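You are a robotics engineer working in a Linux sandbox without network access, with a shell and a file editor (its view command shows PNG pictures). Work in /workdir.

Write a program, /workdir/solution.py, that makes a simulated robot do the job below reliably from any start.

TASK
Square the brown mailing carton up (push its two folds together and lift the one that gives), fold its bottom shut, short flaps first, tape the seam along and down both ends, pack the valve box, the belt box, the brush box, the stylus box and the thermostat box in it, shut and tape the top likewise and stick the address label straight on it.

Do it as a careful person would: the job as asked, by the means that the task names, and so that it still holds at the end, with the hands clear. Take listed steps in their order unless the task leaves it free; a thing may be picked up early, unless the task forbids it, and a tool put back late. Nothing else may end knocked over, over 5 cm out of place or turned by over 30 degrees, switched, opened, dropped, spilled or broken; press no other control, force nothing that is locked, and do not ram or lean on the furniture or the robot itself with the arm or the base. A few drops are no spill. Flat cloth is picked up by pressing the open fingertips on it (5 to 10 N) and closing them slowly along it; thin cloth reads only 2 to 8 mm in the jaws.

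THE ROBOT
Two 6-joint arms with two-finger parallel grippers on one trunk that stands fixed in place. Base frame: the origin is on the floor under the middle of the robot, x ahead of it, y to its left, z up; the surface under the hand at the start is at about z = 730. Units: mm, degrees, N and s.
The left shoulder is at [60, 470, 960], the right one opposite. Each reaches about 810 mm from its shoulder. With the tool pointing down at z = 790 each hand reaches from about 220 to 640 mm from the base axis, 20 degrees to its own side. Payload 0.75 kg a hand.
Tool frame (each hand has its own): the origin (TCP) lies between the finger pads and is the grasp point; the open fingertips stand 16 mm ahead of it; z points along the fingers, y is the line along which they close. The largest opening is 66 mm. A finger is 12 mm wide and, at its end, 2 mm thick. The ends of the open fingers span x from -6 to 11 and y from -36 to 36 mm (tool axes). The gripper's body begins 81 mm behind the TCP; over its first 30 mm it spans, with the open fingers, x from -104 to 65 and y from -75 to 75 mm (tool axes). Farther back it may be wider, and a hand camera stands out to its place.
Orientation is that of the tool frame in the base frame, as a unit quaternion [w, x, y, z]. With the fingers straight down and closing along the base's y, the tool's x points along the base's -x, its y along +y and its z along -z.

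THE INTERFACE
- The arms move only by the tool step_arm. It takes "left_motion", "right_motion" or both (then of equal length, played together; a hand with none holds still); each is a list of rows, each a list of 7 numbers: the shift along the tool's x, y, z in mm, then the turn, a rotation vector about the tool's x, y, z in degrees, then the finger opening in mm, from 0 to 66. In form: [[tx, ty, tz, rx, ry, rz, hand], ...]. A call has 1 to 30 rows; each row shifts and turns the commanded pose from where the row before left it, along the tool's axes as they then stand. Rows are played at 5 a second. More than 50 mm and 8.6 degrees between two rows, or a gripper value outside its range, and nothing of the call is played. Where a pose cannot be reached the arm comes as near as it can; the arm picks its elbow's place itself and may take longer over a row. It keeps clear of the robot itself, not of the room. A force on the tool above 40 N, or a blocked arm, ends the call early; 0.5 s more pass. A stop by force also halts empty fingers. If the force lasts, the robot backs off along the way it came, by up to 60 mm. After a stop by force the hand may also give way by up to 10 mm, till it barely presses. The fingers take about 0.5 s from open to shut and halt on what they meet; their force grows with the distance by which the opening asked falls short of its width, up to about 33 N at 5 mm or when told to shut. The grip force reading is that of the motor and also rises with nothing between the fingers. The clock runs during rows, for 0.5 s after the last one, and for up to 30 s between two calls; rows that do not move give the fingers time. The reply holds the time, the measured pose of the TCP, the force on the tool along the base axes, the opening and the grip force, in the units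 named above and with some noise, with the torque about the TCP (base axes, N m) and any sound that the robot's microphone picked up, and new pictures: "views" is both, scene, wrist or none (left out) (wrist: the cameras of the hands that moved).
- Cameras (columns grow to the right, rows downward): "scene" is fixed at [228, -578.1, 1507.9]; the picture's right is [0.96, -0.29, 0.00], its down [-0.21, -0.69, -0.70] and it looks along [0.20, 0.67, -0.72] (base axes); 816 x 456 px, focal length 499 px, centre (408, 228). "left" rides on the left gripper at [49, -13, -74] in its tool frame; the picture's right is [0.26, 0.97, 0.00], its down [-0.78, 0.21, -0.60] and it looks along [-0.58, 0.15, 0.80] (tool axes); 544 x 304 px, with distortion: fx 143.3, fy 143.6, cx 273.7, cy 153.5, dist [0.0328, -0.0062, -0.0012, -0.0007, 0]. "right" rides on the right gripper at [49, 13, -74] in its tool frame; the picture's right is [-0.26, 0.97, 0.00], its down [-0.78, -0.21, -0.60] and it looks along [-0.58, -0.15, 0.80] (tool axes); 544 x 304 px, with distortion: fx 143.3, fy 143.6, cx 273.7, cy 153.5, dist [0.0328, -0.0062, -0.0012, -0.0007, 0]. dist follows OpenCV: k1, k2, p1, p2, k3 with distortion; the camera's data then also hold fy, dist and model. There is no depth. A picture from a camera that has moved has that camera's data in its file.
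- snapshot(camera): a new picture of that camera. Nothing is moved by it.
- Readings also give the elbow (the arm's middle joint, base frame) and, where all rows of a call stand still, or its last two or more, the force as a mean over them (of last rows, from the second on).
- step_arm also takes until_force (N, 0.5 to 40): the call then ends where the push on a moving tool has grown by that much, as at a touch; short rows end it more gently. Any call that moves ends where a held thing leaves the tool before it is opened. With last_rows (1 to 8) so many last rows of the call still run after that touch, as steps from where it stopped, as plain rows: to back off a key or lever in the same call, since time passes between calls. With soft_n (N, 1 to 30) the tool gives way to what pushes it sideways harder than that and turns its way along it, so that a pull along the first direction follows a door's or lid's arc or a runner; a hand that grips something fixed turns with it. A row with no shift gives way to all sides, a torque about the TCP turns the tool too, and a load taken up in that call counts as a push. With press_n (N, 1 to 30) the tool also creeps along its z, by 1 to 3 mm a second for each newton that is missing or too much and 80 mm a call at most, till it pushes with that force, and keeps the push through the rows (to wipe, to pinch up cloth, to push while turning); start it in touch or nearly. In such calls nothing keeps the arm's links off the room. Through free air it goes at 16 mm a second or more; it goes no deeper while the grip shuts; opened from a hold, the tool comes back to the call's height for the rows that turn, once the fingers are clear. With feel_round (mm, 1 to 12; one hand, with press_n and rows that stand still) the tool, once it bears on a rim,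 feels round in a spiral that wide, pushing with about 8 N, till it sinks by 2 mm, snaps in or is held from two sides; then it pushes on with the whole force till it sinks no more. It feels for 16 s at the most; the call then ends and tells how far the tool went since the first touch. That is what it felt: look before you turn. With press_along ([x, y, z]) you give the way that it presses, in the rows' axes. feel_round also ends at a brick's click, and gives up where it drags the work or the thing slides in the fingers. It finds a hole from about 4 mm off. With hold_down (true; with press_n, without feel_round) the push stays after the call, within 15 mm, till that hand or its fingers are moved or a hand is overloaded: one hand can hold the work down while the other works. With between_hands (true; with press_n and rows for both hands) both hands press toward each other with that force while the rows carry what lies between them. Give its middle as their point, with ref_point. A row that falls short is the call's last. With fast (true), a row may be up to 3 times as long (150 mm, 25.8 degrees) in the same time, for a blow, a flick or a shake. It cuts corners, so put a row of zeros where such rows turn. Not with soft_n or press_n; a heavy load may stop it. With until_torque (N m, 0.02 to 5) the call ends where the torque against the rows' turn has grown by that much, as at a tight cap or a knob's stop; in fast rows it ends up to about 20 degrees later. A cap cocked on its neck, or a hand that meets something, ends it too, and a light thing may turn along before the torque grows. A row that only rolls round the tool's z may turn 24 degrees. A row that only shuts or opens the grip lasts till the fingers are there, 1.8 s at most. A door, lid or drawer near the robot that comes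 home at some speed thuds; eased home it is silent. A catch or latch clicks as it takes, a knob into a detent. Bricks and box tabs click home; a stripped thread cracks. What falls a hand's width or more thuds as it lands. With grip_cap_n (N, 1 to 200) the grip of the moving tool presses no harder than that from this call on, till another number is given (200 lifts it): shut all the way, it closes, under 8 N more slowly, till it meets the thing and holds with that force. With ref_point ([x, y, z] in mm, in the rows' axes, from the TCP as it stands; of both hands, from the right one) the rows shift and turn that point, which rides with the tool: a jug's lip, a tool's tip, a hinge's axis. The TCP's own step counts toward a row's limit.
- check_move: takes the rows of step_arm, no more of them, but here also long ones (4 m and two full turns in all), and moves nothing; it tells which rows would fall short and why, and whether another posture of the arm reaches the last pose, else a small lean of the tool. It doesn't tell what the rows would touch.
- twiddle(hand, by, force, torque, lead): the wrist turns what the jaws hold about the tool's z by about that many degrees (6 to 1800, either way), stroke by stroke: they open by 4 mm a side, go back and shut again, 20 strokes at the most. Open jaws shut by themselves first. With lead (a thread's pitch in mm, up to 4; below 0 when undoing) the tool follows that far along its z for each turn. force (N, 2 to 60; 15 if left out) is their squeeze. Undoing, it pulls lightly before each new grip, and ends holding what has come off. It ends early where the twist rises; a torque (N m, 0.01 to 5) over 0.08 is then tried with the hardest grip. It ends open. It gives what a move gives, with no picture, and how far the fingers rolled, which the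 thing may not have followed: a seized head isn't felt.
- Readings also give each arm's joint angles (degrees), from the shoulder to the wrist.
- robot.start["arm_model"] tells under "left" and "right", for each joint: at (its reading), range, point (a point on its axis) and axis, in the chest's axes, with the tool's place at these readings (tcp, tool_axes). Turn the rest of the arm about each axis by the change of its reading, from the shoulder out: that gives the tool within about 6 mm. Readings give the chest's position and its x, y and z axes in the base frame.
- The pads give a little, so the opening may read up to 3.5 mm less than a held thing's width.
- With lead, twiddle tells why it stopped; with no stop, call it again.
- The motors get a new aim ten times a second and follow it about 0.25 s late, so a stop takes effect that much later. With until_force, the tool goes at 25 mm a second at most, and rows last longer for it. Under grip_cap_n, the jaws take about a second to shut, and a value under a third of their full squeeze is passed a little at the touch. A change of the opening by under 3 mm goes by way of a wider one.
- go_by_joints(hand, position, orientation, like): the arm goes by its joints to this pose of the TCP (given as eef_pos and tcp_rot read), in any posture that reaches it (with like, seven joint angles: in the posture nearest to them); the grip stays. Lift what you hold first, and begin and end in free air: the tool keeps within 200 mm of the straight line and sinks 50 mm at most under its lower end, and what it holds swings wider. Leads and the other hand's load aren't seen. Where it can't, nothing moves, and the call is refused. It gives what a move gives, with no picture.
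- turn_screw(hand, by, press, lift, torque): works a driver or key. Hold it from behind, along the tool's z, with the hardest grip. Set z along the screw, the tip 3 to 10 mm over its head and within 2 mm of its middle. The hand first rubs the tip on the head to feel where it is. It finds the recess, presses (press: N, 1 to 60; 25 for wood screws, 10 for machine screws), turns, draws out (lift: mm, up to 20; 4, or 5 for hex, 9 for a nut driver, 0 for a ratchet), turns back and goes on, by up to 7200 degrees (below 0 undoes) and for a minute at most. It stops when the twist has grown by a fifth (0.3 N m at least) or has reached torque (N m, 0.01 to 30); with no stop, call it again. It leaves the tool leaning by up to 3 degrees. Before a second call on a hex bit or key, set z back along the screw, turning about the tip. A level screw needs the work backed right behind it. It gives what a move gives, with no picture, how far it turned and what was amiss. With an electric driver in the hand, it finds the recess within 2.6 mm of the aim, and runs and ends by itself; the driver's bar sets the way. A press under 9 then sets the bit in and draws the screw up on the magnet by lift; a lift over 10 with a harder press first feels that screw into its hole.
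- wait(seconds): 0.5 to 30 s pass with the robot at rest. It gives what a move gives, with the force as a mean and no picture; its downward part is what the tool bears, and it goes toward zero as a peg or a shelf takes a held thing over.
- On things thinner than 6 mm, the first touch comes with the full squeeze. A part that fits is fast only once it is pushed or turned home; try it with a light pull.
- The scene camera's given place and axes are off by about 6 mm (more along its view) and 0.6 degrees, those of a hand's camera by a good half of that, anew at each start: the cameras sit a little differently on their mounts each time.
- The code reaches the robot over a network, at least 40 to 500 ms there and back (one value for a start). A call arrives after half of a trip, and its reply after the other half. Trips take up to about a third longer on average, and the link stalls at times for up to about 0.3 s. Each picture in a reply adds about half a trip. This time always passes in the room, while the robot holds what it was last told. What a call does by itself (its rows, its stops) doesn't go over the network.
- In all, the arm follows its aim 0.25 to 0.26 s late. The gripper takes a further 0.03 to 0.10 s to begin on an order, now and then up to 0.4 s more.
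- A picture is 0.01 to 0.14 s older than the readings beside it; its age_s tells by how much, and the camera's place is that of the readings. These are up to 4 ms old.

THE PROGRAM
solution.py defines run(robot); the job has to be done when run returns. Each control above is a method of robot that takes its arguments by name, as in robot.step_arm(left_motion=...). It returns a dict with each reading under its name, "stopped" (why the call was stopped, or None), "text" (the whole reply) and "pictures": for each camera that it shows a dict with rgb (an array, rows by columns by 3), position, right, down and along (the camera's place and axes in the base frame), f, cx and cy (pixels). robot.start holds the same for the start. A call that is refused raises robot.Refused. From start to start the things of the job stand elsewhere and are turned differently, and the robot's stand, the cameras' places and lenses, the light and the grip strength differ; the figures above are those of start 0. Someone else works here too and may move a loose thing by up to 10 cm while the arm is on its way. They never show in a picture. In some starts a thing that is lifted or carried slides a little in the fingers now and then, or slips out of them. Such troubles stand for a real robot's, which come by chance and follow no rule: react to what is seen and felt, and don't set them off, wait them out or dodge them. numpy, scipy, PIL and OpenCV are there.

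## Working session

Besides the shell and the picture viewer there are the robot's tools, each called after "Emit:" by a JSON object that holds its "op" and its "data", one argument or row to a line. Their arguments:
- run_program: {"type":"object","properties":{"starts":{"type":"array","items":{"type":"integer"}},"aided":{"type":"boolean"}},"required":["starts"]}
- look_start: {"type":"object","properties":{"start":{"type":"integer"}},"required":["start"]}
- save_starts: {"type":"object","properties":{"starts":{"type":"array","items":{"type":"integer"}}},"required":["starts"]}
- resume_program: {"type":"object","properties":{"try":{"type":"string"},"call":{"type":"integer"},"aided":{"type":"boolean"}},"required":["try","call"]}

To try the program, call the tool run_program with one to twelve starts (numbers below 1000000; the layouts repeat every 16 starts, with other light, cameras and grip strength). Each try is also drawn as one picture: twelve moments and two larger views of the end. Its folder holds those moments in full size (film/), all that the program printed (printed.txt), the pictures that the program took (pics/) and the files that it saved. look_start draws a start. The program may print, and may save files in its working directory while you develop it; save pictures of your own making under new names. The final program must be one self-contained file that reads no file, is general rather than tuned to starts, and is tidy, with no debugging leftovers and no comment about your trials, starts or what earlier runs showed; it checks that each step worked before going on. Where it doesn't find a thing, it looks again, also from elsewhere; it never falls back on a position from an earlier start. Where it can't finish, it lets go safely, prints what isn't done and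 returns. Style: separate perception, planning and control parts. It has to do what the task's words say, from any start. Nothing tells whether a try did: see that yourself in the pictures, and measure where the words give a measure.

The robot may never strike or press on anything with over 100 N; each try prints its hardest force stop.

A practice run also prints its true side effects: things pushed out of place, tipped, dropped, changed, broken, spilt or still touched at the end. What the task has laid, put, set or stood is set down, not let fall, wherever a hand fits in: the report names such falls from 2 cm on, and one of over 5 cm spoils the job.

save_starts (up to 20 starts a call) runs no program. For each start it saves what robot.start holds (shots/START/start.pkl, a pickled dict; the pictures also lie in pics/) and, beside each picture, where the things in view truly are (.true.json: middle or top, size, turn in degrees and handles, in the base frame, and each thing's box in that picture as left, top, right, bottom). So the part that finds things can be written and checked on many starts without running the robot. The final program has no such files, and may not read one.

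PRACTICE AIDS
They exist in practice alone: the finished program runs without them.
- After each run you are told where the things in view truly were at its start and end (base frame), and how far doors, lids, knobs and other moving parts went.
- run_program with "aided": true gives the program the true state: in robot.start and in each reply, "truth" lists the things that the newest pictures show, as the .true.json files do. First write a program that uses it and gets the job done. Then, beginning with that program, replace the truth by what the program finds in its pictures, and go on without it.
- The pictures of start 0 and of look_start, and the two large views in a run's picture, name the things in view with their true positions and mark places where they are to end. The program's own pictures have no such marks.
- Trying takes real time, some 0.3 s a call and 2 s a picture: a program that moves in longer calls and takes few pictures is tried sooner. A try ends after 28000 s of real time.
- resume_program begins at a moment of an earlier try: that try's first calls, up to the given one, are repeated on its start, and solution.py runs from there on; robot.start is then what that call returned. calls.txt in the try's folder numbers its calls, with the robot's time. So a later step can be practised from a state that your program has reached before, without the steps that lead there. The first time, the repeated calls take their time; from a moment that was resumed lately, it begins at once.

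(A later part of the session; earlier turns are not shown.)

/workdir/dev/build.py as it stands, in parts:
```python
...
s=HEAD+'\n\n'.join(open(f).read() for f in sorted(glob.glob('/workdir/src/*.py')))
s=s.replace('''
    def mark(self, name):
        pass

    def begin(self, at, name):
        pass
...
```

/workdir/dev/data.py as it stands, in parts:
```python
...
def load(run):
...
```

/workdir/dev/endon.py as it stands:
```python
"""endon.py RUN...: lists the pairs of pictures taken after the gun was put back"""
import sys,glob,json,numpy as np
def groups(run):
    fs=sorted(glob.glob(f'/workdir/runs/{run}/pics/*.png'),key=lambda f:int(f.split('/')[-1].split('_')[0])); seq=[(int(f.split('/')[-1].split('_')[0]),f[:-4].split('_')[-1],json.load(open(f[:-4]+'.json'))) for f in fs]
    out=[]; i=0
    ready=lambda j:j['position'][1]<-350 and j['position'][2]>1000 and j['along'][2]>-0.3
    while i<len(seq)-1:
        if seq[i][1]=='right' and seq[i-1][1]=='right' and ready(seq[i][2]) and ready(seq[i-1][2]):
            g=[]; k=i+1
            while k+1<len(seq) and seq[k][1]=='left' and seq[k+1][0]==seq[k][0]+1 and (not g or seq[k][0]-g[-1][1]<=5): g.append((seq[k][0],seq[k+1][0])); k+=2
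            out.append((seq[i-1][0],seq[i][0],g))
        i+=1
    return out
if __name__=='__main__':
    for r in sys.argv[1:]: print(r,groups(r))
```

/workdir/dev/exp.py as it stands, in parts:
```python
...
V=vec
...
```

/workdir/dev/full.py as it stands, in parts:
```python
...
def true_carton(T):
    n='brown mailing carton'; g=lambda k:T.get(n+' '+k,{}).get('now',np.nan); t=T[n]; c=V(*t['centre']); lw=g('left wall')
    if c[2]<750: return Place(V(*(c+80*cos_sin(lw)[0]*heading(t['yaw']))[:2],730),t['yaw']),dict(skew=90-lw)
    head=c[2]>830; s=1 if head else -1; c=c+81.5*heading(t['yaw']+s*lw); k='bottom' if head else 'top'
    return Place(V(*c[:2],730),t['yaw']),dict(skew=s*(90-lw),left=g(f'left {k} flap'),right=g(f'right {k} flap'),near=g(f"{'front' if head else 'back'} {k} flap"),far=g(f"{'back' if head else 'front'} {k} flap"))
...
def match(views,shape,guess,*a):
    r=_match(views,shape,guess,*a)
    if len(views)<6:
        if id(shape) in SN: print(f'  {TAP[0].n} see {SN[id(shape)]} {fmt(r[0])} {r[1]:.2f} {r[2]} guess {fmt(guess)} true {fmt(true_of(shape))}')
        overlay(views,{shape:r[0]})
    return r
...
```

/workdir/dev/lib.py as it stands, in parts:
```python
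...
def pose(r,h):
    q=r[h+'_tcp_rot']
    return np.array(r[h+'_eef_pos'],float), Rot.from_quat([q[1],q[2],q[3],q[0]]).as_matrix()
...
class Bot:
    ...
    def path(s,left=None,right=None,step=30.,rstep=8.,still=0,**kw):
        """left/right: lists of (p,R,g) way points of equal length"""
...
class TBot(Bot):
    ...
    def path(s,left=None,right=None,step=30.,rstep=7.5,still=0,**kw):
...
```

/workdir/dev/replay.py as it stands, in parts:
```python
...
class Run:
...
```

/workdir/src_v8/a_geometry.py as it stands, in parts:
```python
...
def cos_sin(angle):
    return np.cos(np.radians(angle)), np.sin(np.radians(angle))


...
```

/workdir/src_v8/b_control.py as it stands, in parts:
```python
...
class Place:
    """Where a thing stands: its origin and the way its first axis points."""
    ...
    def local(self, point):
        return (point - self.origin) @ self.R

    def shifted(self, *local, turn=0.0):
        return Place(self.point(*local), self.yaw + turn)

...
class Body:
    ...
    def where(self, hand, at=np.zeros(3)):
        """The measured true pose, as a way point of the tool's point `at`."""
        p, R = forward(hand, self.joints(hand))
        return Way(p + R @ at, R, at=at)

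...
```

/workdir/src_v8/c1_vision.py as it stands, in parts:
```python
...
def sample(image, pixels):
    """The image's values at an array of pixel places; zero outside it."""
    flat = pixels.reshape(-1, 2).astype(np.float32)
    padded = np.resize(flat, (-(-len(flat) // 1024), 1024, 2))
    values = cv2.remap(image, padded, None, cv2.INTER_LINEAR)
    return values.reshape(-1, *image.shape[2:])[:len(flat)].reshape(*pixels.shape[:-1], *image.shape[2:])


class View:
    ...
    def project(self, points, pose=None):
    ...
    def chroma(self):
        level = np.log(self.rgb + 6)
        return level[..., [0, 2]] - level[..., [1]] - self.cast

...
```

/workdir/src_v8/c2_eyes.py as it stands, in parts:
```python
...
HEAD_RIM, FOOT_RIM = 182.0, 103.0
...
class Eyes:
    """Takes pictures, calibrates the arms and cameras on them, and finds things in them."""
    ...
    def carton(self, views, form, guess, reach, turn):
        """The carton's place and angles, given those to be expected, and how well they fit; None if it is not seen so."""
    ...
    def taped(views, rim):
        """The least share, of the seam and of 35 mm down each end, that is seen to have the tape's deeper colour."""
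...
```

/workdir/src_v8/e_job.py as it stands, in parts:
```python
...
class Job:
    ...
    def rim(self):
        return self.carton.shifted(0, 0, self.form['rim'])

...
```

```bash
cd /workdir; cat runs/076_start51/dev.txt | sed -n '/STEP 17/,/STEP 18/p' | cut -c1-170 | head -60; cat dev/calls.py
```

```text
STEP 17 tape the top call 458 t=1006
  472 carton (381,-23,-56.3) 0 58 51 0.90 272 guess (382,-19,-53.8) true (383,-21,-56.0) -2 89 89 53 53
  476 -- held l dp [0. 1. 0.] F [ 1. -1. 15.] 65.6 r dp [-2.  1. -3.] F [4. 1. 2.] 0.0
  479 carton (382,-23,-56.5) 0 90 60 0.81 158 guess (381,-23,-56.3) true (383,-21,-56.0) -2 90 90 90 90
  482 see GUN (439,-472,6.2) 0.76 75 guess (430,-475,7.3) true (442,-472,6.0)
  487 see GUN (435,-472,5.5) 0.87 69 guess (439,-472,6.2) true (442,-472,6.0)
  498 -- gun in hand [ 1.  0. -2.] [-42.  -17.5  20. ]
  503 -- (126.0, -44.0, 0.0, 0.0, 6.0) 121 -1 -45 [0. 0. 0. 0.] 23.2 rip [-1.  -9.  -3.5] 1.19 33.5
  504 -- (126.0, -20.0, 0.0, 0.0, 10.0) 117 -2 -24 [ 0.  -0.7  0.   0. ] 24.6 rip [  2.2  -5.  -11.2] 1.13 33.2
  505 -- (126.0, 2.0, 0.0, 0.0, 14.0) 116 -2 -2 [ 0. -1.  0.  0.] 26.4 rip [  3.   -3.8 -10.6] 1.18 32.9
  506 -- (129.0, 37.0, -3.0) 127 -1 33 [ 0.  -0.7  0.   0. ] 21.8 None [-0.1  0.4 -9.2] 0.04 33.4
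  507 -- (95.0, 36.0, 2.0) 96 -8 32 [ 0. -1.  0.  0.] 21.8 None [-0.2 -2.1 -7.6] 0.05 32.5
  508 -- (60.0, 18.0, 4.0, 9.0) 71 3 21 [ 0.  -0.7  0.   0. ] 21.8 rip [-0.7 -5.5  8.7] 0.08 33.1
  509 -- (26.0, 18.0, 2.0, 9.0) 37 2 20 [ 0.  -3.9  0.   0. ] 21.8 rip [-0.1 -5.3  7.8] 0.03 32.9
  512 -- (-30.0, 18.0, 6.0, 9.0) -20 1 20 [ 0.  -5.8  0.   0. ] 21.8 rip [-0.8 -6.4  7.7] 0.11 32.8
  513 -- (-64.0, 18.0, 9.0, 9.0) -54 3 20 [ 0.  -6.1  0.   0. ] 21.8 rip [-0.5 -6.6  7.2] 0.23 32.5
  514 -- (-101.0, 12.0, 9.0, 9.0) -89 6 15 [ 0.  -6.5  0.   0. ] 21.8 rip [-1.  -7.4  6.9] 0.27 33.1
  515 -- (-139.0, -17.0, 50.0) -134 9 -13 [ 0.  -6.8  0.   0. ] 21.8 None [-0.3  1.2 -1.4] 0.02 33.0
  516 -- (-126.0, -16.0, 50.0, 0.0, 5.0) -114 8 -12 [ 0.  -4.5  0.   0. ] 24.7 snap, rip [-3.  18.7 -7.5] 0.86 32.7
  517 -- (-126.0, -10.0, 50.0, 0.0, 9.0) -117 10 -9 [ 0.  -1.7  0.   0. ] 25.7 None [-3.8  3.3 -8.9] 0.92 33.4
  518 -- (-126.0, -33.0, 50.0, 0.0, 11.0) -120 14 -18 [0.  0.2 0.  0. ] 25.9 None [-4.2 -2.9  0.5] 0.81 32.3
  519 -- (-126.0, -50.0, 50.0, 0.0, 13.0) -121 14 -37 [ 0.  -0.1  0.   0. ] 26.4 rip, snap, rip [-5.2 -5.4  0.3] 0.97 33.2
  525 -- gun in hand [15.  0. -8.] [-47.7 -17.5  20. ]
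  539 carton (380,-22,-57.4) -3 75 75 0.81 163 guess (381,-23,-56.3) true (383,-21,-56.0) -2 90 90 90 90
   taped 0.57
  543 carton (380,-23,-57.6) -3 45 68 0.79 200 guess (381,-23,-56.3) true (383,-21,-56.0) -2 90 90 90 90
   taped 0.57
  547 carton (381,-22,-57.3) -3 90 82 0.84 146 guess (381,-23,-56.3) true (383,-21,-56.0) -2 90 90 90 90
   taped 0.57
Trouble with "tape the top": the tape does not cover the seam and its ends
   at ['tape:210'] call 547
   bT=90 fT=90 lT=90 rT=90 bW=92 lW=88 rW=88
STEP 17 tape the top call 556 t=1220
  560 -- held l dp [-2.  5.  0.] F [-3.  5. 20.] 65.8 r dp [ 0. -1.  0.] F [ 0.  0. -0.] 0.1
  563 carton (380,-21,-56.8) -3 90 60 0.86 169 guess (381,-22,-57.3) true (383,-21,-56.0) -2 90 90 90 90
  566 see GUN (439,-467,5.2) 0.75 74 guess (439,-472,6.2) true (442,-468,5.0)
  570 see GUN (436,-466,5.4) 0.72 68 guess (439,-467,5.2) true (442,-468,5.0)
  581 -- gun in hand [ 1.  0. -2.] [-42.  -17.5  20. ]
  585 -- (126.0, -44.0, 0.0, 0.0, 6.0) 123 -2 -45 [0. 0. 0. 0.] 23.2 rip [ -1.1 -10.1  -1.6] 1.17 33.4
  586 -- (126.0, -20.0, 0.0, 0.0, 10.0) 118 -3 -22 [ 0.  -0.1  0.   0. ] 24.8 rip [  3.   -4.5 -11.2] 1.01 33.3
  587 -- (126.0, 2.0, 0.0, 0.0, 14.0) 120 -4 -2 [0.  0.4 0.  0. ] 25.9 rip [  2.6  -5.5 -10.6] 1.23 33.7
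  588 -- (129.0, 37.0, -3.0) 131 -1 31 [0.  1.4 0.  0. ] 21.6 None [-1.7  2.5 -9.1] 0.03 32.7
  589 -- (95.0, 36.0, 2.0) 98 -9 32 [0.  0.8 0.  0. ] 21.6 None [-1.6 -3.7 -5. ] 0.08 33.2
  590 -- (60.0, 18.0, 4.0, 9.0) 71 1 19 [0.  1.2 0.  0. ] 21.6 rip [-0.5 -5.1  8.3] 0.05 33.4
  591 -- (26.0, 18.0, 2.0, 9.0) 38 0 19 [ 0.  -0.9  0.   0. ] 21.6 rip [-1.4 -5.5  6.8] 0.06 32.9
  594 -- (-30.0, 18.0, 6.0, 9.0) -20 1 19 [ 0. -2.  0.  0.] 21.6 rip [-0.3 -6.   8.2] 0.14 32.9
  595 -- (-64.0, 18.0, 9.0, 9.0) -55 1 19 [ 0.  -2.2  0.   0. ] 21.6 rip [ 0.3 -5.9  7.3] 0.22 32.9
  596 -- (-101.0, 12.0, 9.0, 9.0) -90 6 15 [ 0.  -1.9  0.   0. ] 21.6 rip [-0.3 -7.   7.2] 0.27 33.2
  597 -- (-139.0, -17.0, 50.0) -136 9 -10 [ 0.  -2.4  0.   0. ] 21.6 None [ 0.8  2.1 -1.2] 0.01 33.2
  598 -- (-126.0, -16.0, 50.0, 0.0, 5.0) -113 10 -13 [ 0.  -0.3  0.   0. ] 24.5 rip [-1.9 18.9 -9.2] 0.90 32.8
  599 -- (-126.0, -10.0, 50.0, 0.0, 9.0) -115 11 -7 [0.  1.5 0.  0. ] 25.6 None [-3.6  1.7 -8.7] 0.81 33.1
  600 -- (-126.0, -33.0, 50.0, 0.0, 11.0) -118 14 -19 [0.  2.4 0.  0. ] 25.6 None [-4.  -6.5  0.4] 0.89 32.7
  601 -- (-126.0, -50.0, 50.0, 0.0, 13.0) -120 15 -35 [0. 2. 0. 0.] 26.7 rip [-4.4 -2.5  0.6] 0.92 33.5
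  607 -- gun in hand [13.  0. -9.] [-46.6 -17.5  20. ]
  621 carton (381,-23,-57.4) -3 71 75 0.82 164 guess (380,-21,-57.3) true (383,-22,-56.0) -2 90 90 90 90
   taped 1.00
STEP 18 stick the label on call 621 t=1379
"""calls.py RUNGLOB from to [thing]: per-call truth"""
import sys; sys.path.insert(0,'/workdir/dev')
from full import *
L=pickle.load(open(glob.glob(f'/workdir/runs/{sys.argv[1]}/log.pkl')[0],'rb')); T={}
a,b=map(int,sys.argv[2:4]); extra=sys.argv[4:]
for r in L:
    now={t['name']:t for t in r.get('truth',[])}; T.update(now)
    if a<=r['n']<=b and r.get('call') not in('snapshot','wait'):
        kw=r.get('kw',{}); o=[r['n'],''.join(k[0] for k in kw if k.endswith('motion'))+str(max([len(v) for k,v in kw.items() if k.endswith('motion')]+[0]))]
        try:
            p,f=true_carton({**T}); o+=[fmt(p)+('' if 'brown mailing carton' in now else '?'),'z%.0f'%T['brown mailing carton']['centre'][2],*[f'{v:.0f}' for v in f.values()]]
        except Exception as e: pass
        for h in SIDE:
            if h+'_motion' in kw: o+=[h[0],V(*r[h+'_eef_pos']).round().astype(int),V(*r[h+'_force']).round().astype(int),r[h+'_grip_width']]
        for e in extra:
            o+=[(t['centre'],t['yaw']) for n,t in now.items() if e in n]
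        print(*o,r.get('heard',''),r.get('stopped') or '')
```

```bash
cd /workdir/dev; cat > gw.py <<'E'
import sys; sys.path.insert(0,'/workdir/dev')
from full import *
import re
rows=[];top=[]
for d in sorted(sum((glob.glob(f'/workdir/runs/{a}*') for a in sys.argv[1:]),[])):
    try: L=pickle.load(open(d+'/log.pkl','rb'))
    except Exception: continue
    T={}; R={}
    for r in L:
        now={t['name']:t for t in r.get('truth',[])}; T.update(now)
        if 'red tape gun' in now and 'brown mailing carton' in T and T['brown mailing carton']['centre'][2]>750:
            p,f=true_carton(T); rim=p.shifted(0,0,182 if T['brown mailing carton']['centre'][2]>830 else 103)
            t=now['red tape gun']; dd=rim.R.T@(V(*t['handles'][0])-V(*t['centre'])); c=rim.local(V(*t['centre']))
            Ln=np.degrees(np.arctan2(-dd[0],dd[2]))-10.6; co,s=cos_sin(Ln); R[r['n']]=(c[0]+141*s-48*co,c[1]-1.5*dd[1],c[2]-141*co-48*s,Ln)
    prev=None
    for l in open(d+'/dev.txt'):
        m=re.match(r'\s*(\d+) -- \((.*?)\) (\S+) (\S+) (\S+) \[(.*?)\] (\S+) (.*) \[.*\] ?(\S*)',l)
        if m:
            n=int(m[1]); k=R.get(n); spec=[float(x) for x in m[2].split(',')]; b=V(*map(float,m.group(3,4,5)))
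            if k and spec[0]==-126 and spec[1]>-25: rows.append((*b,*k,float(m[7]),spec[1],float(m[6].split()[3]),spec[4])); print(d[-11:],n,spec,b,V(*k),m[7],m[8],'dz %.0f'%(k[2]-b[2]),'free',prev)
            if k and -130>spec[0]: prev=(b,V(*k[:3]).round())
            if k and -115<spec[0]<-95: top.append((b[0],k[0]))
A=np.array(rows); dz=A[:,5]-A[:,2]
for name,F in ('const',np.ones((len(A),1))),('u',np.c_[A[:,0]*0+1,A[:,0]+126]),('w',np.c_[A[:,0]*0+1,A[:,7]-22]),('u,w',np.c_[A[:,0]*0+1,A[:,0]+126,A[:,7]-22]),('u,pry',np.c_[A[:,0]*0+1,A[:,0]+126,A[:,9]+A[:,10]]):
    c=np.linalg.lstsq(F,dz,rcond=None)[0]; print(name,c.round(2),(dz-F@c).std().round(1))
top=np.array(top); print('top',top.mean(0),top.std(0),np.sort(top[:,1]-top[:,0]))
E
python3 gw.py 075 076 | cut -c1-220
```

```text
075_start36 181 [-126.0, -16.0, 50.0, 0.0, 5.0] [-112.   12.  -12.] [-124.5    7.7  -41.2   45.4] 25.4 snap, rip dz -29 free (array([-137.,    7.,  -13.]), array([-127.,   15.,  -21.]))
075_start36 182 [-126.0, -16.0, 50.0, 0.0, 5.0] [-113.   12.  -13.] [-123.8    9.2  -42.5   45.1] 26.8 None dz -30 free (array([-137.,    7.,  -13.]), array([-127.,   15.,  -21.]))
075_start36 263 [-126.0, -16.0, 50.0, 0.0, 5.0] [-110.   14.   -8.] [-126.1    0.7  -29.7   47.4] 24.5 None dz -22 free (array([-139.,   10.,   -9.]), array([-137.,    3.,  -12.]))
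075_start36 264 [-126.0, -16.0, 50.0, 0.0, 5.0] [-109.   14.   -7.] [-124.7    0.9  -28.7   47.4] 25.8 None dz -22 free (array([-139.,   10.,   -9.]), array([-137.,    3.,  -12.]))
075_start36 512 [-126.0, -16.0, 50.0, 0.0, 5.0] [-112.   12.  -11.] [-125.1  -13.   -30.4   47.7] 24.9 rip dz -19 free (array([-141.,    9.,  -12.]), array([-138.,   -1.,  -14.]))
075_start36 513 [-126.0, -16.0, 50.0, 0.0, 5.0] [-112.   12.  -11.] [-124.9  -10.1  -30.5   47.6] 25.9 None dz -20 free (array([-141.,    9.,  -12.]), array([-138.,   -1.,  -14.]))
075_start37 184 [-126.0, -16.0, 50.0, 0.0, 5.0] [-115.   10.   -8.] [-125.1   -2.   -23.9   49.6] 24.3 rip dz -16 free (array([-137.,    9.,  -10.]), array([-133.,    4.,  -11.]))
075_start37 447 [-126.0, -16.0, 50.0, 0.0, 5.0] [-117.   10.  -10.] [-125.1   -1.1  -23.7   49.8] 23.9 rip dz -14 free (array([-140.,   10.,  -11.]), array([-136.,   10.,  -12.]))
075_start38 192 [-126.0, -16.0, 50.0, 0.0, 5.0] [-120.   11.  -12.] [-125.3  -13.3  -18.1   53.1] 21.1 rip dz -6 free (array([-142.,   10.,  -12.]), array([-142.,    7.,  -14.]))
075_start38 430 [-126.0, -16.0, 50.0, 0.0, 5.0] [-111.   10.   -8.] [-125.4   -0.6  -25.3   47.8] 23.5 rip dz -17 free (array([-136.,    9.,  -10.]), array([-135.,    5.,  -12.]))
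075_start39 194 [-126.0, -16.0, 50.0, 0.0, 5.0] [-107.   14.   -5.] [-124.7    0.1  -27.1   45.5] 25.2 snap, rip dz -22 free (array([-135.,   12.,   -6.]), array([-130.,   14.,   -7.]))
075_start39 274 [-126.0, -16.0, 50.0, 0.0, 5.0] [-113.   12.  -13.] [-125.4    0.2  -33.3   47. ] 24.5 None dz -20 free (array([-135.,    8.,  -13.]), array([-132.,   11.,  -18.]))
075_start39 353 [-126.0, -16.0, 50.0, 0.0, 5.0] [-113.   13.  -11.] [-124.1    7.9  -29.    48. ] 24.4 None dz -18 free (array([-142.,    7.,  -13.]), array([-138.,    3.,  -14.]))
075_start39 436 [-126.0, -16.0, 50.0, 0.0, 5.0] [-111.   13.    1.] [-124.5    5.1  -16.9   47.3] 24.7 None dz -18 free (array([-142.,   13.,   -7.]), array([-139.,   13.,   -9.]))
075_start39 437 [-126.0, -16.0, 50.0, 0.0, 5.0] [-111.   14.    1.] [-124.8    4.5  -17.5   46.8] 25.5 rip dz -18 free (array([-142.,   13.,   -7.]), array([-139.,   13.,   -9.]))
075_start39 673 [-126.0, -16.0, 50.0, 0.0, 5.0] [-110.   13.   -9.] [-127.6   -8.   -28.6   46.8] 24.5 rip dz -20 free (array([-138.,   12.,   -7.]), array([-135.,    8.,   -8.]))
075_start42 181 [-126.0, -16.0, 50.0, 0.0, 5.0] [-113.   12.   -9.] [-124.     1.9  -21.8   48.2] 24.2 rip dz -13 free (array([-136.,   11.,   -9.]), array([-133.,    9.,   -8.]))
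075_start42 409 [-126.0, -16.0, 50.0, 0.0, 5.0] [-117.    8.  -10.] [-125.7   -1.1  -18.7   49. ] 22.0 rip dz -9 free (array([-137.,   10.,  -12.]), array([-133.,   10.,  -10.]))
075_start43 189 [-126.0, -16.0, 50.0, 0.0, 5.0] [-114.   13.   -7.] [-123.7    0.1  -19.7   49. ] 24.1 rip dz -13 free (array([-138.,   13.,   -7.]), array([-134.,   15.,   -6.]))
075_start43 448 [-126.0, -16.0, 50.0, 0.0, 5.0] [-112.   12.   -9.] [-126.5   -6.1  -25.6   47.5] 24.4 rip dz -17 free (array([-139.,   10.,   -8.]), array([-135.,    8.,   -7.]))
075_start48 186 [-126.0, -16.0, 50.0, 0.0, 5.0] [-115.   12.   -8.] [-125.1    1.2  -21.1   48.7] 24.0 rip dz -13 free (array([-138.,   13.,   -7.]), array([-134.,   10.,   -7.]))
075_start48 517 [-126.0, -16.0, 50.0, 0.0, 5.0] [-124.    9.  -13.] [-124.5   -1.4  -17.9   52.5] 21.1 rip dz -5 free (array([-142.,    9.,  -14.]), array([-137.,   11.,  -14.]))
075_start49 240 [-126.0, -16.0, 50.0, 0.0, 5.0] [-110.   17.  -11.] [-123.6   10.1  -26.6   49.1] 24.5 None dz -16 free (array([-142.,   11.,  -10.]), array([-143.,    8.,  -10.]))
075_start49 241 [-126.0, -16.0, 50.0, 0.0, 5.0] [-108.   15.  -11.] [-124.     9.2  -29.3   47.8] 25.9 None dz -18 free (array([-142.,   11.,  -10.]), array([-143.,    8.,  -10.]))
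075_start49 496 [-126.0, -16.0, 50.0, 0.0, 5.0] [-111.   14.   -5.] [-127.6    3.1  -23.4   46.9] 24.5 None dz -18 free (array([-139.,   15.,   -6.]), array([-137.,   10.,   -7.]))
075_start49 578 [-126.0, -16.0, 50.0, 0.0, 5.0] [-109.   13.  -12.] [-126.8   -3.9  -32.3   47. ] 23.9 None dz -20 free (array([-139.,    9.,  -11.]), array([-138.,    5.,  -12.]))
075_start49 579 [-126.0, -16.0, 50.0, 0.0, 5.0] [-108.   13.  -12.] [-125.1   -2.3  -33.1   47.1] 25.3 snap, rip dz -21 free (array([-139.,    9.,  -11.]), array([-138.,    5.,  -12.]))
076_start50 186 [-126.0, -16.0, 50.0, 0.0, 5.0] [-117.    9.  -14.] [-125.3    1.2  -24.8   49.7] 23.8 rip dz -11 free (array([-135.,    6.,  -14.]), array([-131.,    5.,  -13.]))
076_start50 187 [-126.0, -10.0, 50.0, 0.0, 9.0] [-118.   12.   -8.] [-124.5   -0.   -19.7   49.8] 25.0 None dz -12 free (array([-135.,    6.,  -14.]), array([-131.,    5.,  -13.]))
076_start50 441 [-126.0, -16.0, 50.0, 0.0, 5.0] [-125.    5.  -15.] [-126.1   11.7  -18.1   51.7] 23.3 rip dz -3 free (array([-140.,    5.,  -14.]), array([-137.,   13.,  -15.]))
076_start50 442 [-126.0, -10.0, 50.0, 0.0, 9.0] [-127.    8.  -12.] [-125.6   17.1  -13.1   52.3] 24.0 rip dz -1 free (array([-140.,    5.,  -14.]), array([-137.,   13.,  -15.]))
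076_start51 261 [-126.0, -16.0, 50.0, 0.0, 5.0] [-114.   11.  -10.] [-126.5   -3.9  -26.2   47.9] 24.1 rip dz -16 free (array([-136.,    8.,  -10.]), array([-132.,    3.,   -8.]))
076_start51 262 [-126.0, -10.0, 50.0, 0.0, 9.0] [-115.   11.   -9.] [-126.5   -2.2  -24.5   47.6] 25.2 None dz -16 free (array([-136.,    8.,  -10.]), array([-132.,    3.,   -8.]))
076_start51 516 [-126.0, -16.0, 50.0, 0.0, 5.0] [-114.    8.  -12.] [-126.1  -10.8  -28.9   47.3] 24.7 snap, rip dz -17 free (array([-134.,    9.,  -13.]), array([-129.,    7.,  -12.]))
076_start51 517 [-126.0, -10.0, 50.0, 0.0, 9.0] [-117.   10.   -9.] [-127.2   -8.2  -25.3   47. ] 25.7 None dz -16 free (array([-134.,    9.,  -13.]), array([-129.,    7.,  -12.]))
076_start51 598 [-126.0, -16.0, 50.0, 0.0, 5.0] [-113.   10.  -13.] [-126.8   -9.4  -28.6   47.5] 24.5 rip dz -16 free (array([-136.,    9.,  -10.]), array([-133.,   12.,  -10.]))
076_start51 599 [-126.0, -10.0, 50.0, 0.0, 9.0] [-115.   11.   -7.] [-125.5   -6.8  -20.8   48.2] 25.6 None dz -14 free (array([-136.,    9.,  -10.]), array([-133.,   12.,  -10.]))
076_start56 204 [-126.0, -16.0, 50.0, 0.0, 5.0] [-112.   13.   -6.] [-124.1    9.1  -22.7   48.2] 24.6 rip dz -17 free (array([-137.,   10.,   -7.]), array([-135.,    7.,   -8.]))
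076_start56 205 [-126.0, -10.0, 50.0, 0.0, 9.0] [-112.   13.   -2.] [-124.2   10.7  -19.    48. ] 25.6 None dz -17 free (array([-137.,   10.,   -7.]), array([-135.,    7.,   -8.]))
076_start56 444 [-126.0, -16.0, 50.0, 0.0, 5.0] [-113.   12.  -12.] [-126.8  -10.2  -29.7   47.5] 24.3 rip dz -18 free (array([-139.,    7.,  -12.]), array([-134.,    4.,  -12.]))
076_start56 445 [-126.0, -10.0, 50.0, 0.0, 9.0] [-112.   12.  -10.] [-125.6   -9.8  -28.7   47.5] 26.2 None dz -19 free (array([-139.,    7.,  -12.]), array([-134.,    4.,  -12.]))
076_start57 188 [-126.0, -16.0, 50.0, 0.0, 5.0] [-108.   15.  -10.] [-125.1    4.3  -29.6   48.4] 24.5 rip dz -20 free (array([-137.,   12.,   -8.]), array([-136.,    5.,  -10.]))
076_start57 189 [-126.0, -16.0, 50.0, 0.0, 5.0] [-108.   14.   -8.] [-125.9    2.5  -30.5   47.6] 26.1 None dz -22 free (array([-137.,   12.,   -8.]), array([-136.,    5.,  -10.]))
076_start57 190 [-126.0, -10.0, 50.0, 0.0, 9.0] [-109.   12.   -9.] [-125.2    5.6  -31.2   47.1] 27.4 None dz -22 free (array([-137.,   12.,   -8.]), array([-136.,    5.,  -10.]))
076_start57 457 [-126.0, -16.0, 50.0, 0.0, 5.0] [-111.   12.   -9.] [-128.1  -13.7  -27.    48. ] 24.3 None dz -18 free (array([-138.,    9.,  -11.]), array([-136.,    1.,  -12.]))
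076_start57 458 [-126.0, -10.0, 50.0, 0.0, 9.0] [-110.   12.   -4.] [-124.9  -14.1  -22.    48.8] 26.3 rip dz -18 free (array([-138.,    9.,  -11.]), array([-136.,    1.,  -12.]))
076_start60 187 [-126.0, -16.0, 50.0, 0.0, 5.0] [-116.   12.  -10.] [-126.9   -3.6  -26.3   47.7] 24.1 rip dz -16 free (array([-135.,    9.,  -10.]), array([-128.,    3.,   -9.]))
076_start60 188 [-126.0, -10.0, 50.0, 0.0, 9.0] [-116.   11.   -7.] [-126.3   -1.1  -23.7   47.5] 25.8 None dz -17 free (array([-135.,    9.,  -10.]), array([-128.,    3.,   -9.]))
076_start61 192 [-126.0, -16.0, 50.0, 0.0, 5.0] [-122.    9.   -7.] [-123.5    5.9  -12.7   52. ] 23.0 rip dz -6 free (array([-140.,   13.,  -10.]), array([-137.,   15.,   -9.]))
076_start61 193 [-126.0, -10.0, 50.0, 0.0, 9.0] [-122.   11.    1.] [-122.9    7.7   -3.9   51.8] 24.4 None dz -5 free (array([-140.,   13.,  -10.]), array([-137.,   15.,   -9.]))
076_start61 452 [-126.0, -16.0, 50.0, 0.0, 5.0] [-124.    8.  -13.] [-124.7   12.2  -22.6   51.3] 23.5 rip dz -10 free (array([-141.,    9.,  -11.]), array([-137.,   13.,  -14.]))
076_start61 453 [-126.0, -10.0, 50.0, 0.0, 9.0] [-124.   10.   -7.] [-126.7   10.6  -19.    50.3] 24.8 None dz -12 free (array([-141.,    9.,  -11.]), array([-137.,   13.,  -14.]))
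076_start62 217 [-126.0, -16.0, 50.0, 0.0, 5.0] [-123.   10.  -10.] [-125.6    5.1  -15.8   52.6] 23.2 rip dz -6 free (array([-139.,    8.,  -11.]), array([-138.,    8.,  -11.]))
076_start62 218 [-126.0, -10.0, 50.0, 0.0, 9.0] [-122.   11.   -7.] [-126.3    4.3  -15.    51.7] 24.2 None dz -8 free (array([-139.,    8.,  -11.]), array([-138.,    8.,  -11.]))
076_start62 466 [-126.0, -16.0, 50.0, 0.0, 5.0] [-122.    9.  -11.] [-126.7    1.6  -18.1   51.7] 23.3 rip dz -7 free (array([-141.,    8.,  -12.]), array([-140.,    6.,  -13.]))
076_start62 467 [-126.0, -10.0, 50.0, 0.0, 9.0] [-122.   11.   -8.] [-126.5   -4.3  -14.3   51.5] 24.4 rip dz -6 free (array([-141.,    8.,  -12.]), array([-140.,    6.,  -13.]))
const [-15.3] 6.1
u [-3.8 -1. ] 3.1
w [-6.4 -3.5] 4.4
u,w [-2.1 -0.8 -1.5] 2.7
u,pry [-2.1 -1.  -0.2] 3.1
top [-93.1 -89.1] [ 2.7 12.2] [-2.7 -2.7 -1.8 -1.6 -1.1 -0.8 -0.5 -0.2 -0.1  0.1  0.5  0.8  1.3  1.5  1.8  2.   2.   2.1  2.2  2.2  2.3  2.3  2.5  2.7  2.9  3.1  3.4  3.7  4.3  4.6  4.7  5.   5.  36.7 53.2]
```

```bash
cd /workdir/dev; cat > t66.py <<'E'
from replay import *
from endon import groups
import inspect
def bare(views,rim):
    path = np.array([s for s in range(-160, 161, 4)], float)
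    on_top = np.abs(path) < 113.5
    points = rim.origin + np.stack([path.clip(-113.5, 113.5), 0 * path, np.minimum(115 - np.abs(path), 1.5)], 1) @ rim.R.T
    normals = np.where(on_top[:, None], Z, np.sign(path)[:, None] * rim.R[:, 0]); best=np.full(len(path),np.nan)
    for view in views:
        pixels, sight = view.project(points + np.multiply.outer([-50, 0, 50], rim.R[:, 1])[:, None]), view.pose[0] - points
        clear = (sample(view.clear, pixels[1]) > 0.99) & ((sight * normals).sum(1) > 0.2 * np.linalg.norm(sight, axis=1))
        near, middle, far = np.linalg.norm(sample(view.chroma().astype(np.float32), pixels), axis=2)
        best=np.fmax(best,np.where(clear,middle-np.maximum(near,far),np.nan))
    return ''.join(('|' if abs(abs(s)-114)<2.5 and abs(s)<114 else '')+(' ' if np.isnan(b) else '.' if b<.05 else ':' if b<.1 else str(min(int(b*10),9))) for s,b in zip(path,best))
for run in sys.argv[1:]:
    r=Run(run); G=groups(run); guess=Place((385,-30,730),-57)
    for a,b,g in G:
        for pair in g:
            vs=[r.view(n) for n in pair]; best=None
            h=HEAD_RIM if a<400 and not(a>380) else FOOT_RIM
            form=dict(rim=h,skew=0,left=90,right=90,near=90,far=90); s=r.eyes.carton(vs,form,guess,60,20)
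            if not s: print(run,pair,'none'); continue
            guess=s[0]; rim=guess.shifted(0,0,h); print(run[-2:],pair[0],'%.2f'%Eyes.taped(vs,rim),bare(vs,rim),flush=True)
E
(python3 t66.py 077_start64 077_start65 077_start66 077_start67 077_start68 077_start69 > /tmp/a.txt 2>&1 &) ; python3 t66.py 077_start70 077_start71 077_start74 077_start75 077_start76 077_start79 > /tmp/b.txt 2>&1; sleep 25; cat /tmp/a.txt /tmp/b.txt
```

```text
64 239 1.00 666666666666|43444445555555555555555555555544444433333333333333333332|2433333333334
64 498 1.00 445555555664|34444555555555555555555555555444444444433333333333333333|2254444444444
65 245 0.57 6666662.....|..113345555555555555555555555555554444444433333333333332|3455555555555
65 249 0.57 6666652.....|...13455555555555555555555544444444444444444444444444443|3334445555555
65 253 0.57 6666652.....|...13344444455555555555555555555555555555444444433333332|4555555555555
65 335 0.57 6666762....2|23555455555555555555555555555555555444444444333333333332|3455555555556
65 339 0.57 6666652....1|33555555555555555555555555444444444444444444444444444443|3334444555555
65 343 0.57 6666652....1|22444444444445555445554455555444444455554444444433333332|3455555555555
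65 422 1.00 666667666676|33555555555555555555555555555555554444444443333333333332|3445555555555
65 704 1.00 666666666683|23555555555555555555555555555555555555544444444444444443|3246555555544
66 252 0.92 .36666666665|455555555555555444444444443333333222222222111111111:::::|1222222222233
66 256 0.43 .25555555564|445555555555555555444444443333333333222222221111111:::::|:::::::111111
66 260 0.77 .25666666665|44555555555                                        1::::|:233333333333
66 353 0.94 .36666666664|4555555555555554444444444433333322222222221111111111::::|2333333333333
66 614 1.00 555555555653|45555555555554444444444443333332221111111111111111111111|:134444455555
67 259 1.00 666666666665|33444444444445555544444444444444444444333333333333333332|3333333333333
67 529 0.57 4455542.....|...:2454545555555555555555555544444444444444333333333333|2354444444433
67 533 0.57 4445542:....|...12455555555555555555544444444444444444444333333333333|2223332222222
67 537 0.57 4444443:....|....1344444444444444445544444444444444444444443333333333|2355554444444
67 617 0.57 4455541.....|...13455444555555555555555545554444444444444333333333333|2454444444444
67 621 0.57 4444431.....|...13455555555555555555445444444444444443333333333333333|2233332222222
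67 625 0.57 4445542.....|....1344444444444444444455555444444444444444444333333333|2455444444444
67 704 0.57 4455542:....|...:2455544555555555554555555544444444444443333333333333|2355444444433
67 708 0.57 4444442.....|...13555555555555555555554444444444444444344333333333333|2233322223333
67 712 0.57 4444553:....|...:2344444444444444455555444444444444444444433333333333|2365554444444
67 793 0.57 4455542...12|44445544444555555555555555555444444444433333333333333333|2354444444433
67 797 0.57 4444431..:23|44555555555555555555555544444444444444444443333333333333|2233332222222
68 236 1.00 655555566667|53444445555555555555555555555554444444333333333333333331|3433344334444
68 482 1.00 312444444564|24455555555555555555555555554444444433333333333222223322|1354445544444
69 242 1.00 556666665667|44555555555555555555555555555555444444443333333333333332|2333333333333
69 547 1.00 122222333463|34455555555555555555555555555554444444444333333333333333|2254444444433
70 502 1.00 445555555564|13344445555555555555555555555555555555555555444444444444|3455555544444
71 247 0.87 666666666676|555555555555555555533333333333344444444444443311:......1|2455555555555
71 251 0.83 666666666664|4455555555555555555555554444444444444444444321:........:|1344444444454
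71 255 0.85 666666666666|54555555555555511111122222222333333333344444421:.......2|3555555555556
74 244 1.00 666666767775|4455555555555555  55555555555555555555444444444444444432|4455555555555
74 491 1.00 666666666673|34555555555555555555555555555555555555555555444444444443|3355555555544
75 243 1.00 555555666665|43444444444444455555544444444444444443333333333333333333|3433334333344
75 507 1.00 444455555553|34445555555555555555555555555555544444444333333333333332|2245444554444
76 252 1.00 .14555666666|33444444445445555555555444443333333332222222222222222221|1222222222233
76 505 0.57 4444453:....|...:1344444455555544444444443333333222222222222222222222|2344444444444
76 509 0.57 4444442:....|...:2455555544444444444444444333333333333322222222222222|2223333333332
76 513 0.57 4444443:....|...:1444444444444444444444444444333333332222222222222222|2344444444444
76 589 0.57 4444553:....|....2444444444444444444444433333333222222222222222222222|2244444444444
76 593 0.57 4444442:....|...:2444445444444444444444443333333333333222222222222222|2223333333222
76 597 0.57 4444443:....|...:1344444444444444444444444443333333322222222222222222|2344444444444
76 676 1.00 444455555563|34454444444444444444444444433333333222222222222222222222|2344444444444
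79 274 1.00 666666666765|45565555555555555555555444333333333332222222222222111111|1111111111122
79 539 1.00 666666666665|45666555555555555555544444443333322222211111111111111111|.244444455555
```

```bash
cd /workdir; grep -n -B6 -A14 "go_by_joints" runs/077_start75/calls.txt | sed -n '20,110p' | awk '{printf "%s ", $0} END {print ""}' | cut -c1-2500; for d in runs/077_*; do echo $d $(grep -c go_by_joints $d/calls.txt); done; cat dev/build.py; cat dev/dry3.py
```

```text
30-30 55.4 s snapshot 31-31 55.8 s snapshot 32-32 58.0 s step_arm 33-33 58.3 s snapshot 34:34 71.0 s go_by_joints 35:35 72.0 s go_by_joints 36-36 74.9 s step_arm 37-37 76.1 s wait 38-38 76.4 s snapshot 39-39 76.8 s snapshot 40-40 80.7 s step_arm 41-41 82.4 s step_arm 42-42 82.7 s snapshot 43-43 83.1 s snapshot 44-44 85.0 s step_arm 45-45 87.4 s step_arm 46-46 89.8 s step_arm 47-47 91.0 s step_arm 48-48 92.8 s step_arm 49-49 95.0 s step_arm -- 204-204 451.3 s step_arm 205-205 452.6 s wait 206-206 452.9 s snapshot 207-207 453.3 s snapshot 208-208 456.1 s step_arm 209-209 459.3 s step_arm 210:210 460.3 s go_by_joints 211:211 461.3 s go_by_joints 212:212 462.6 s go_by_joints 213:213 463.6 s go_by_joints 214-214 466.2 s step_arm 215-215 467.4 s wait 216-216 467.7 s snapshot 217-217 468.1 s snapshot 218-218 471.3 s step_arm 219-219 476.1 s step_arm 220-220 477.5 s step_arm 221-221 478.5 s step_arm 222-222 480.7 s step_arm 223-223 487.6 s step_arm 224-224 493.6 s step_arm 225-225 495.6 s step_arm 226-226 497.9 s step_arm 227-227 499.8 s step_arm -- 381-381 819.8 s step_arm 382-382 821.2 s step_arm 383-383 822.4 s step_arm 384-384 824.1 s step_arm 385-385 825.6 s step_arm 386-386 828.2 s step_arm 387:387 829.5 s go_by_joints 388:388 830.4 s go_by_joints 389:389 832.6 s go_by_joints 390:390 834.2 s go_by_joints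 391-391 835.5 s wait 392-392 835.8 s snapshot 393-393 836.2 s snapshot 394-394 838.9 s step_arm 395-395 839.9 s step_arm 396-396 840.9 s step_arm 397-397 844.0 s step_arm 398-398 845.0 s step_arm 399-399 846.4 s wait 400-400 846.7 s snapshot 401-401 849.5 s step_arm 402-402 850.7 s wait 403-403 851.0 s snapshot 404-404 856.7 s step_arm 
runs/077_start64 6
runs/077_start65 10
runs/077_start66 6
runs/077_start67 10
runs/077_start68 4
runs/077_start69 8
runs/077_start70 6
runs/077_start71 12
runs/077_start74 4
runs/077_start75 12
runs/077_start76 8
runs/077_start79 4
"""Builds the self-contained program from src/ into the given file."""
import glob,re,sys,ast
HEAD='''"""Squares a carton up, shuts and tapes its bottom, packs five boxes, shuts and tapes its top and sticks the label on.

Geometry and control come first, then perception, then planning; the job at the end ties them together."""

'''
s=HEAD+'\n\n'.join(open(f).read() for f in sorted(glob.glob('/workdir/src/*.py')))
s=s.replace('''
    def mark(self, name):
        pass

    def begin(self, at, name):
        pass
''','')
s=re.sub(r'^ *self\.(moves\.)?(mark|begin)\(.*\n','',s,flags=re.M)
s=s.replace('def run(self, at=0):','def run(self):').replace('        tries = [0] * len(steps)\n','        at, tries = 0, [0] * len(steps)\n')
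assert not re.search(r'\bmark\b|\bbegin\(',s); ast.parse(s); open(sys.argv[1],'w').write(s); print(s.count('\n'),'lines, longest',max(map(len,s.split('\n'))))
from dry2 import *
import exp
RNG=np.random.default_rng(int(os.environ.get('SEED',0))); NOISE=float(os.environ.get('NOISE',0))
exp.print=print0=lambda *a,**k:None
class FakeEyes:
    def shoot(s,*c): return []
    last=None
    def carton(s,v,form,guess,*a):
        k=tuple(v for n,v in form.items() if n!='skew'); big=k!=s.last and form.get('near',0) not in(0,90); s.last=k
        d=RNG.uniform(-1,1,3)*NOISE*((10,10,12) if big else (4,4,3)); return guess.shifted(d[0],d[1],0,turn=d[2]),form,1
    likeliest=Eyes.likeliest
    def find(s,v,shape,guess,*a): return guess
    def shows(s,*a): return True
    def confirm(s,v,shape,place): return place
    def __getattr__(s,k): return lambda *a,**kw: True
class Rec3(Rec):
    carton=property(lambda s:s.job.room.carton and (s.job.room.carton[0],s.job.room.carton[1:]))
    reply=property(lambda s:{'heard':'rip' if RNG.random()<.6 and s.arms['right'].aim.push[:2].any() else None,'right_gripper_force':0},lambda s,v:None)
    def twist(s,h): return 2 if s.arms[h].aim.push[:2].any() else 0
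    def width(s,h): return 22 if h=='right' else BOXES[s.tag.split()[2]][1]-2 if s.tag.startswith('pack') else 0
def dry(s,upto=99):
    W=world(s); j=Job.__new__(Job); b=Rec3(); b.job=j
    j.body,j.eyes,j.room=b,FakeEyes(),Room(dict(W)); j.moves=Moves(b,j.room,lambda *a:V(2,0,-4)); j.carton=W[FLAT]; j.form={}; j.doubts=[]; j.packed=set(); j.failures=0; j.see_carton()
    for name,step in j.steps()[1:upto]:
        b.tag=name
        try: step()
        except Trouble as e: print(s,name,'TROUBLE',e,[f'{f.name}:{f.lineno}' for f in traceback.extract_tb(e.__traceback__)[1:-1]])
    return b,W
def report(b,W,margin=12):
    out={}; things=dict(W)
    for tag,where,swing,rec,carton in b.log:
        if tag.startswith('pack'): things.pop(BOX_SHAPES[tag.split()[2]],None)
        B=Room(things).blocks(); names=['slab','back','leaflet','wall','feeder','label','gun','handle','board']+['box']*5; w={}
        for h,(P,Q,moving) in rec.items():
            if not moving: continue
            P=P.reshape(-1,3)
            for n,(p,lo,hi) in list(zip(names,B))+([('carton',(carton[0],*carton[1]))] if swing and carton else []):
                if (n in('gun','handle') and (where.startswith(('take_gun','put_gun')))) or (n in ('label','feeder') and where.startswith('take_label')) or (n=='board' and where.startswith('pick')): continue
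                d=distance(P,p,lo,hi).min()
                if d<margin+6*swing: w[h[0]+':'+n]=d
            if Q[:,2].min()<38: w[h[0]+':q3']=Q[:,2].min()
            if np.abs(Q[:,4]).min()<8 and not swing: w[h[0]+':q5']=np.abs(Q[:,4]).min()
            if np.abs(Q[:,[3,5]]).max()>174: w[h[0]+':lim']=180-np.abs(Q[:,[3,5]]).max()
            if np.abs(np.diff(Q,axis=0)).max()>18: w[h[0]+':step']=-np.abs(np.diff(Q,axis=0)).max()
        gap=min(np.linalg.norm(l[:,None]-r[None],axis=2).min() for l,r in zip(rec['left'][0],rec['right'][0]))
        if gap<20+10*swing: w['hands']=gap
        for k,d in w.items(): key=(tag.replace(' the','').replace(' ','_')[:14],where.split(':')[0]+'~'*swing,k); out[key]=min(out.get(key,999),d)
    return out
if __name__=='__main__':
    allw={}
    for s in map(int,sys.argv[1:]) if sys.argv[1:] else range(16):
        b,W=dry(s)
        for k,d in report(b,W).items(): allw.setdefault(k,[]).append(f'{s}={d:.0f}')
    print('time',b.t)
    for k,v in allw.items(): print(*k,*v)
```

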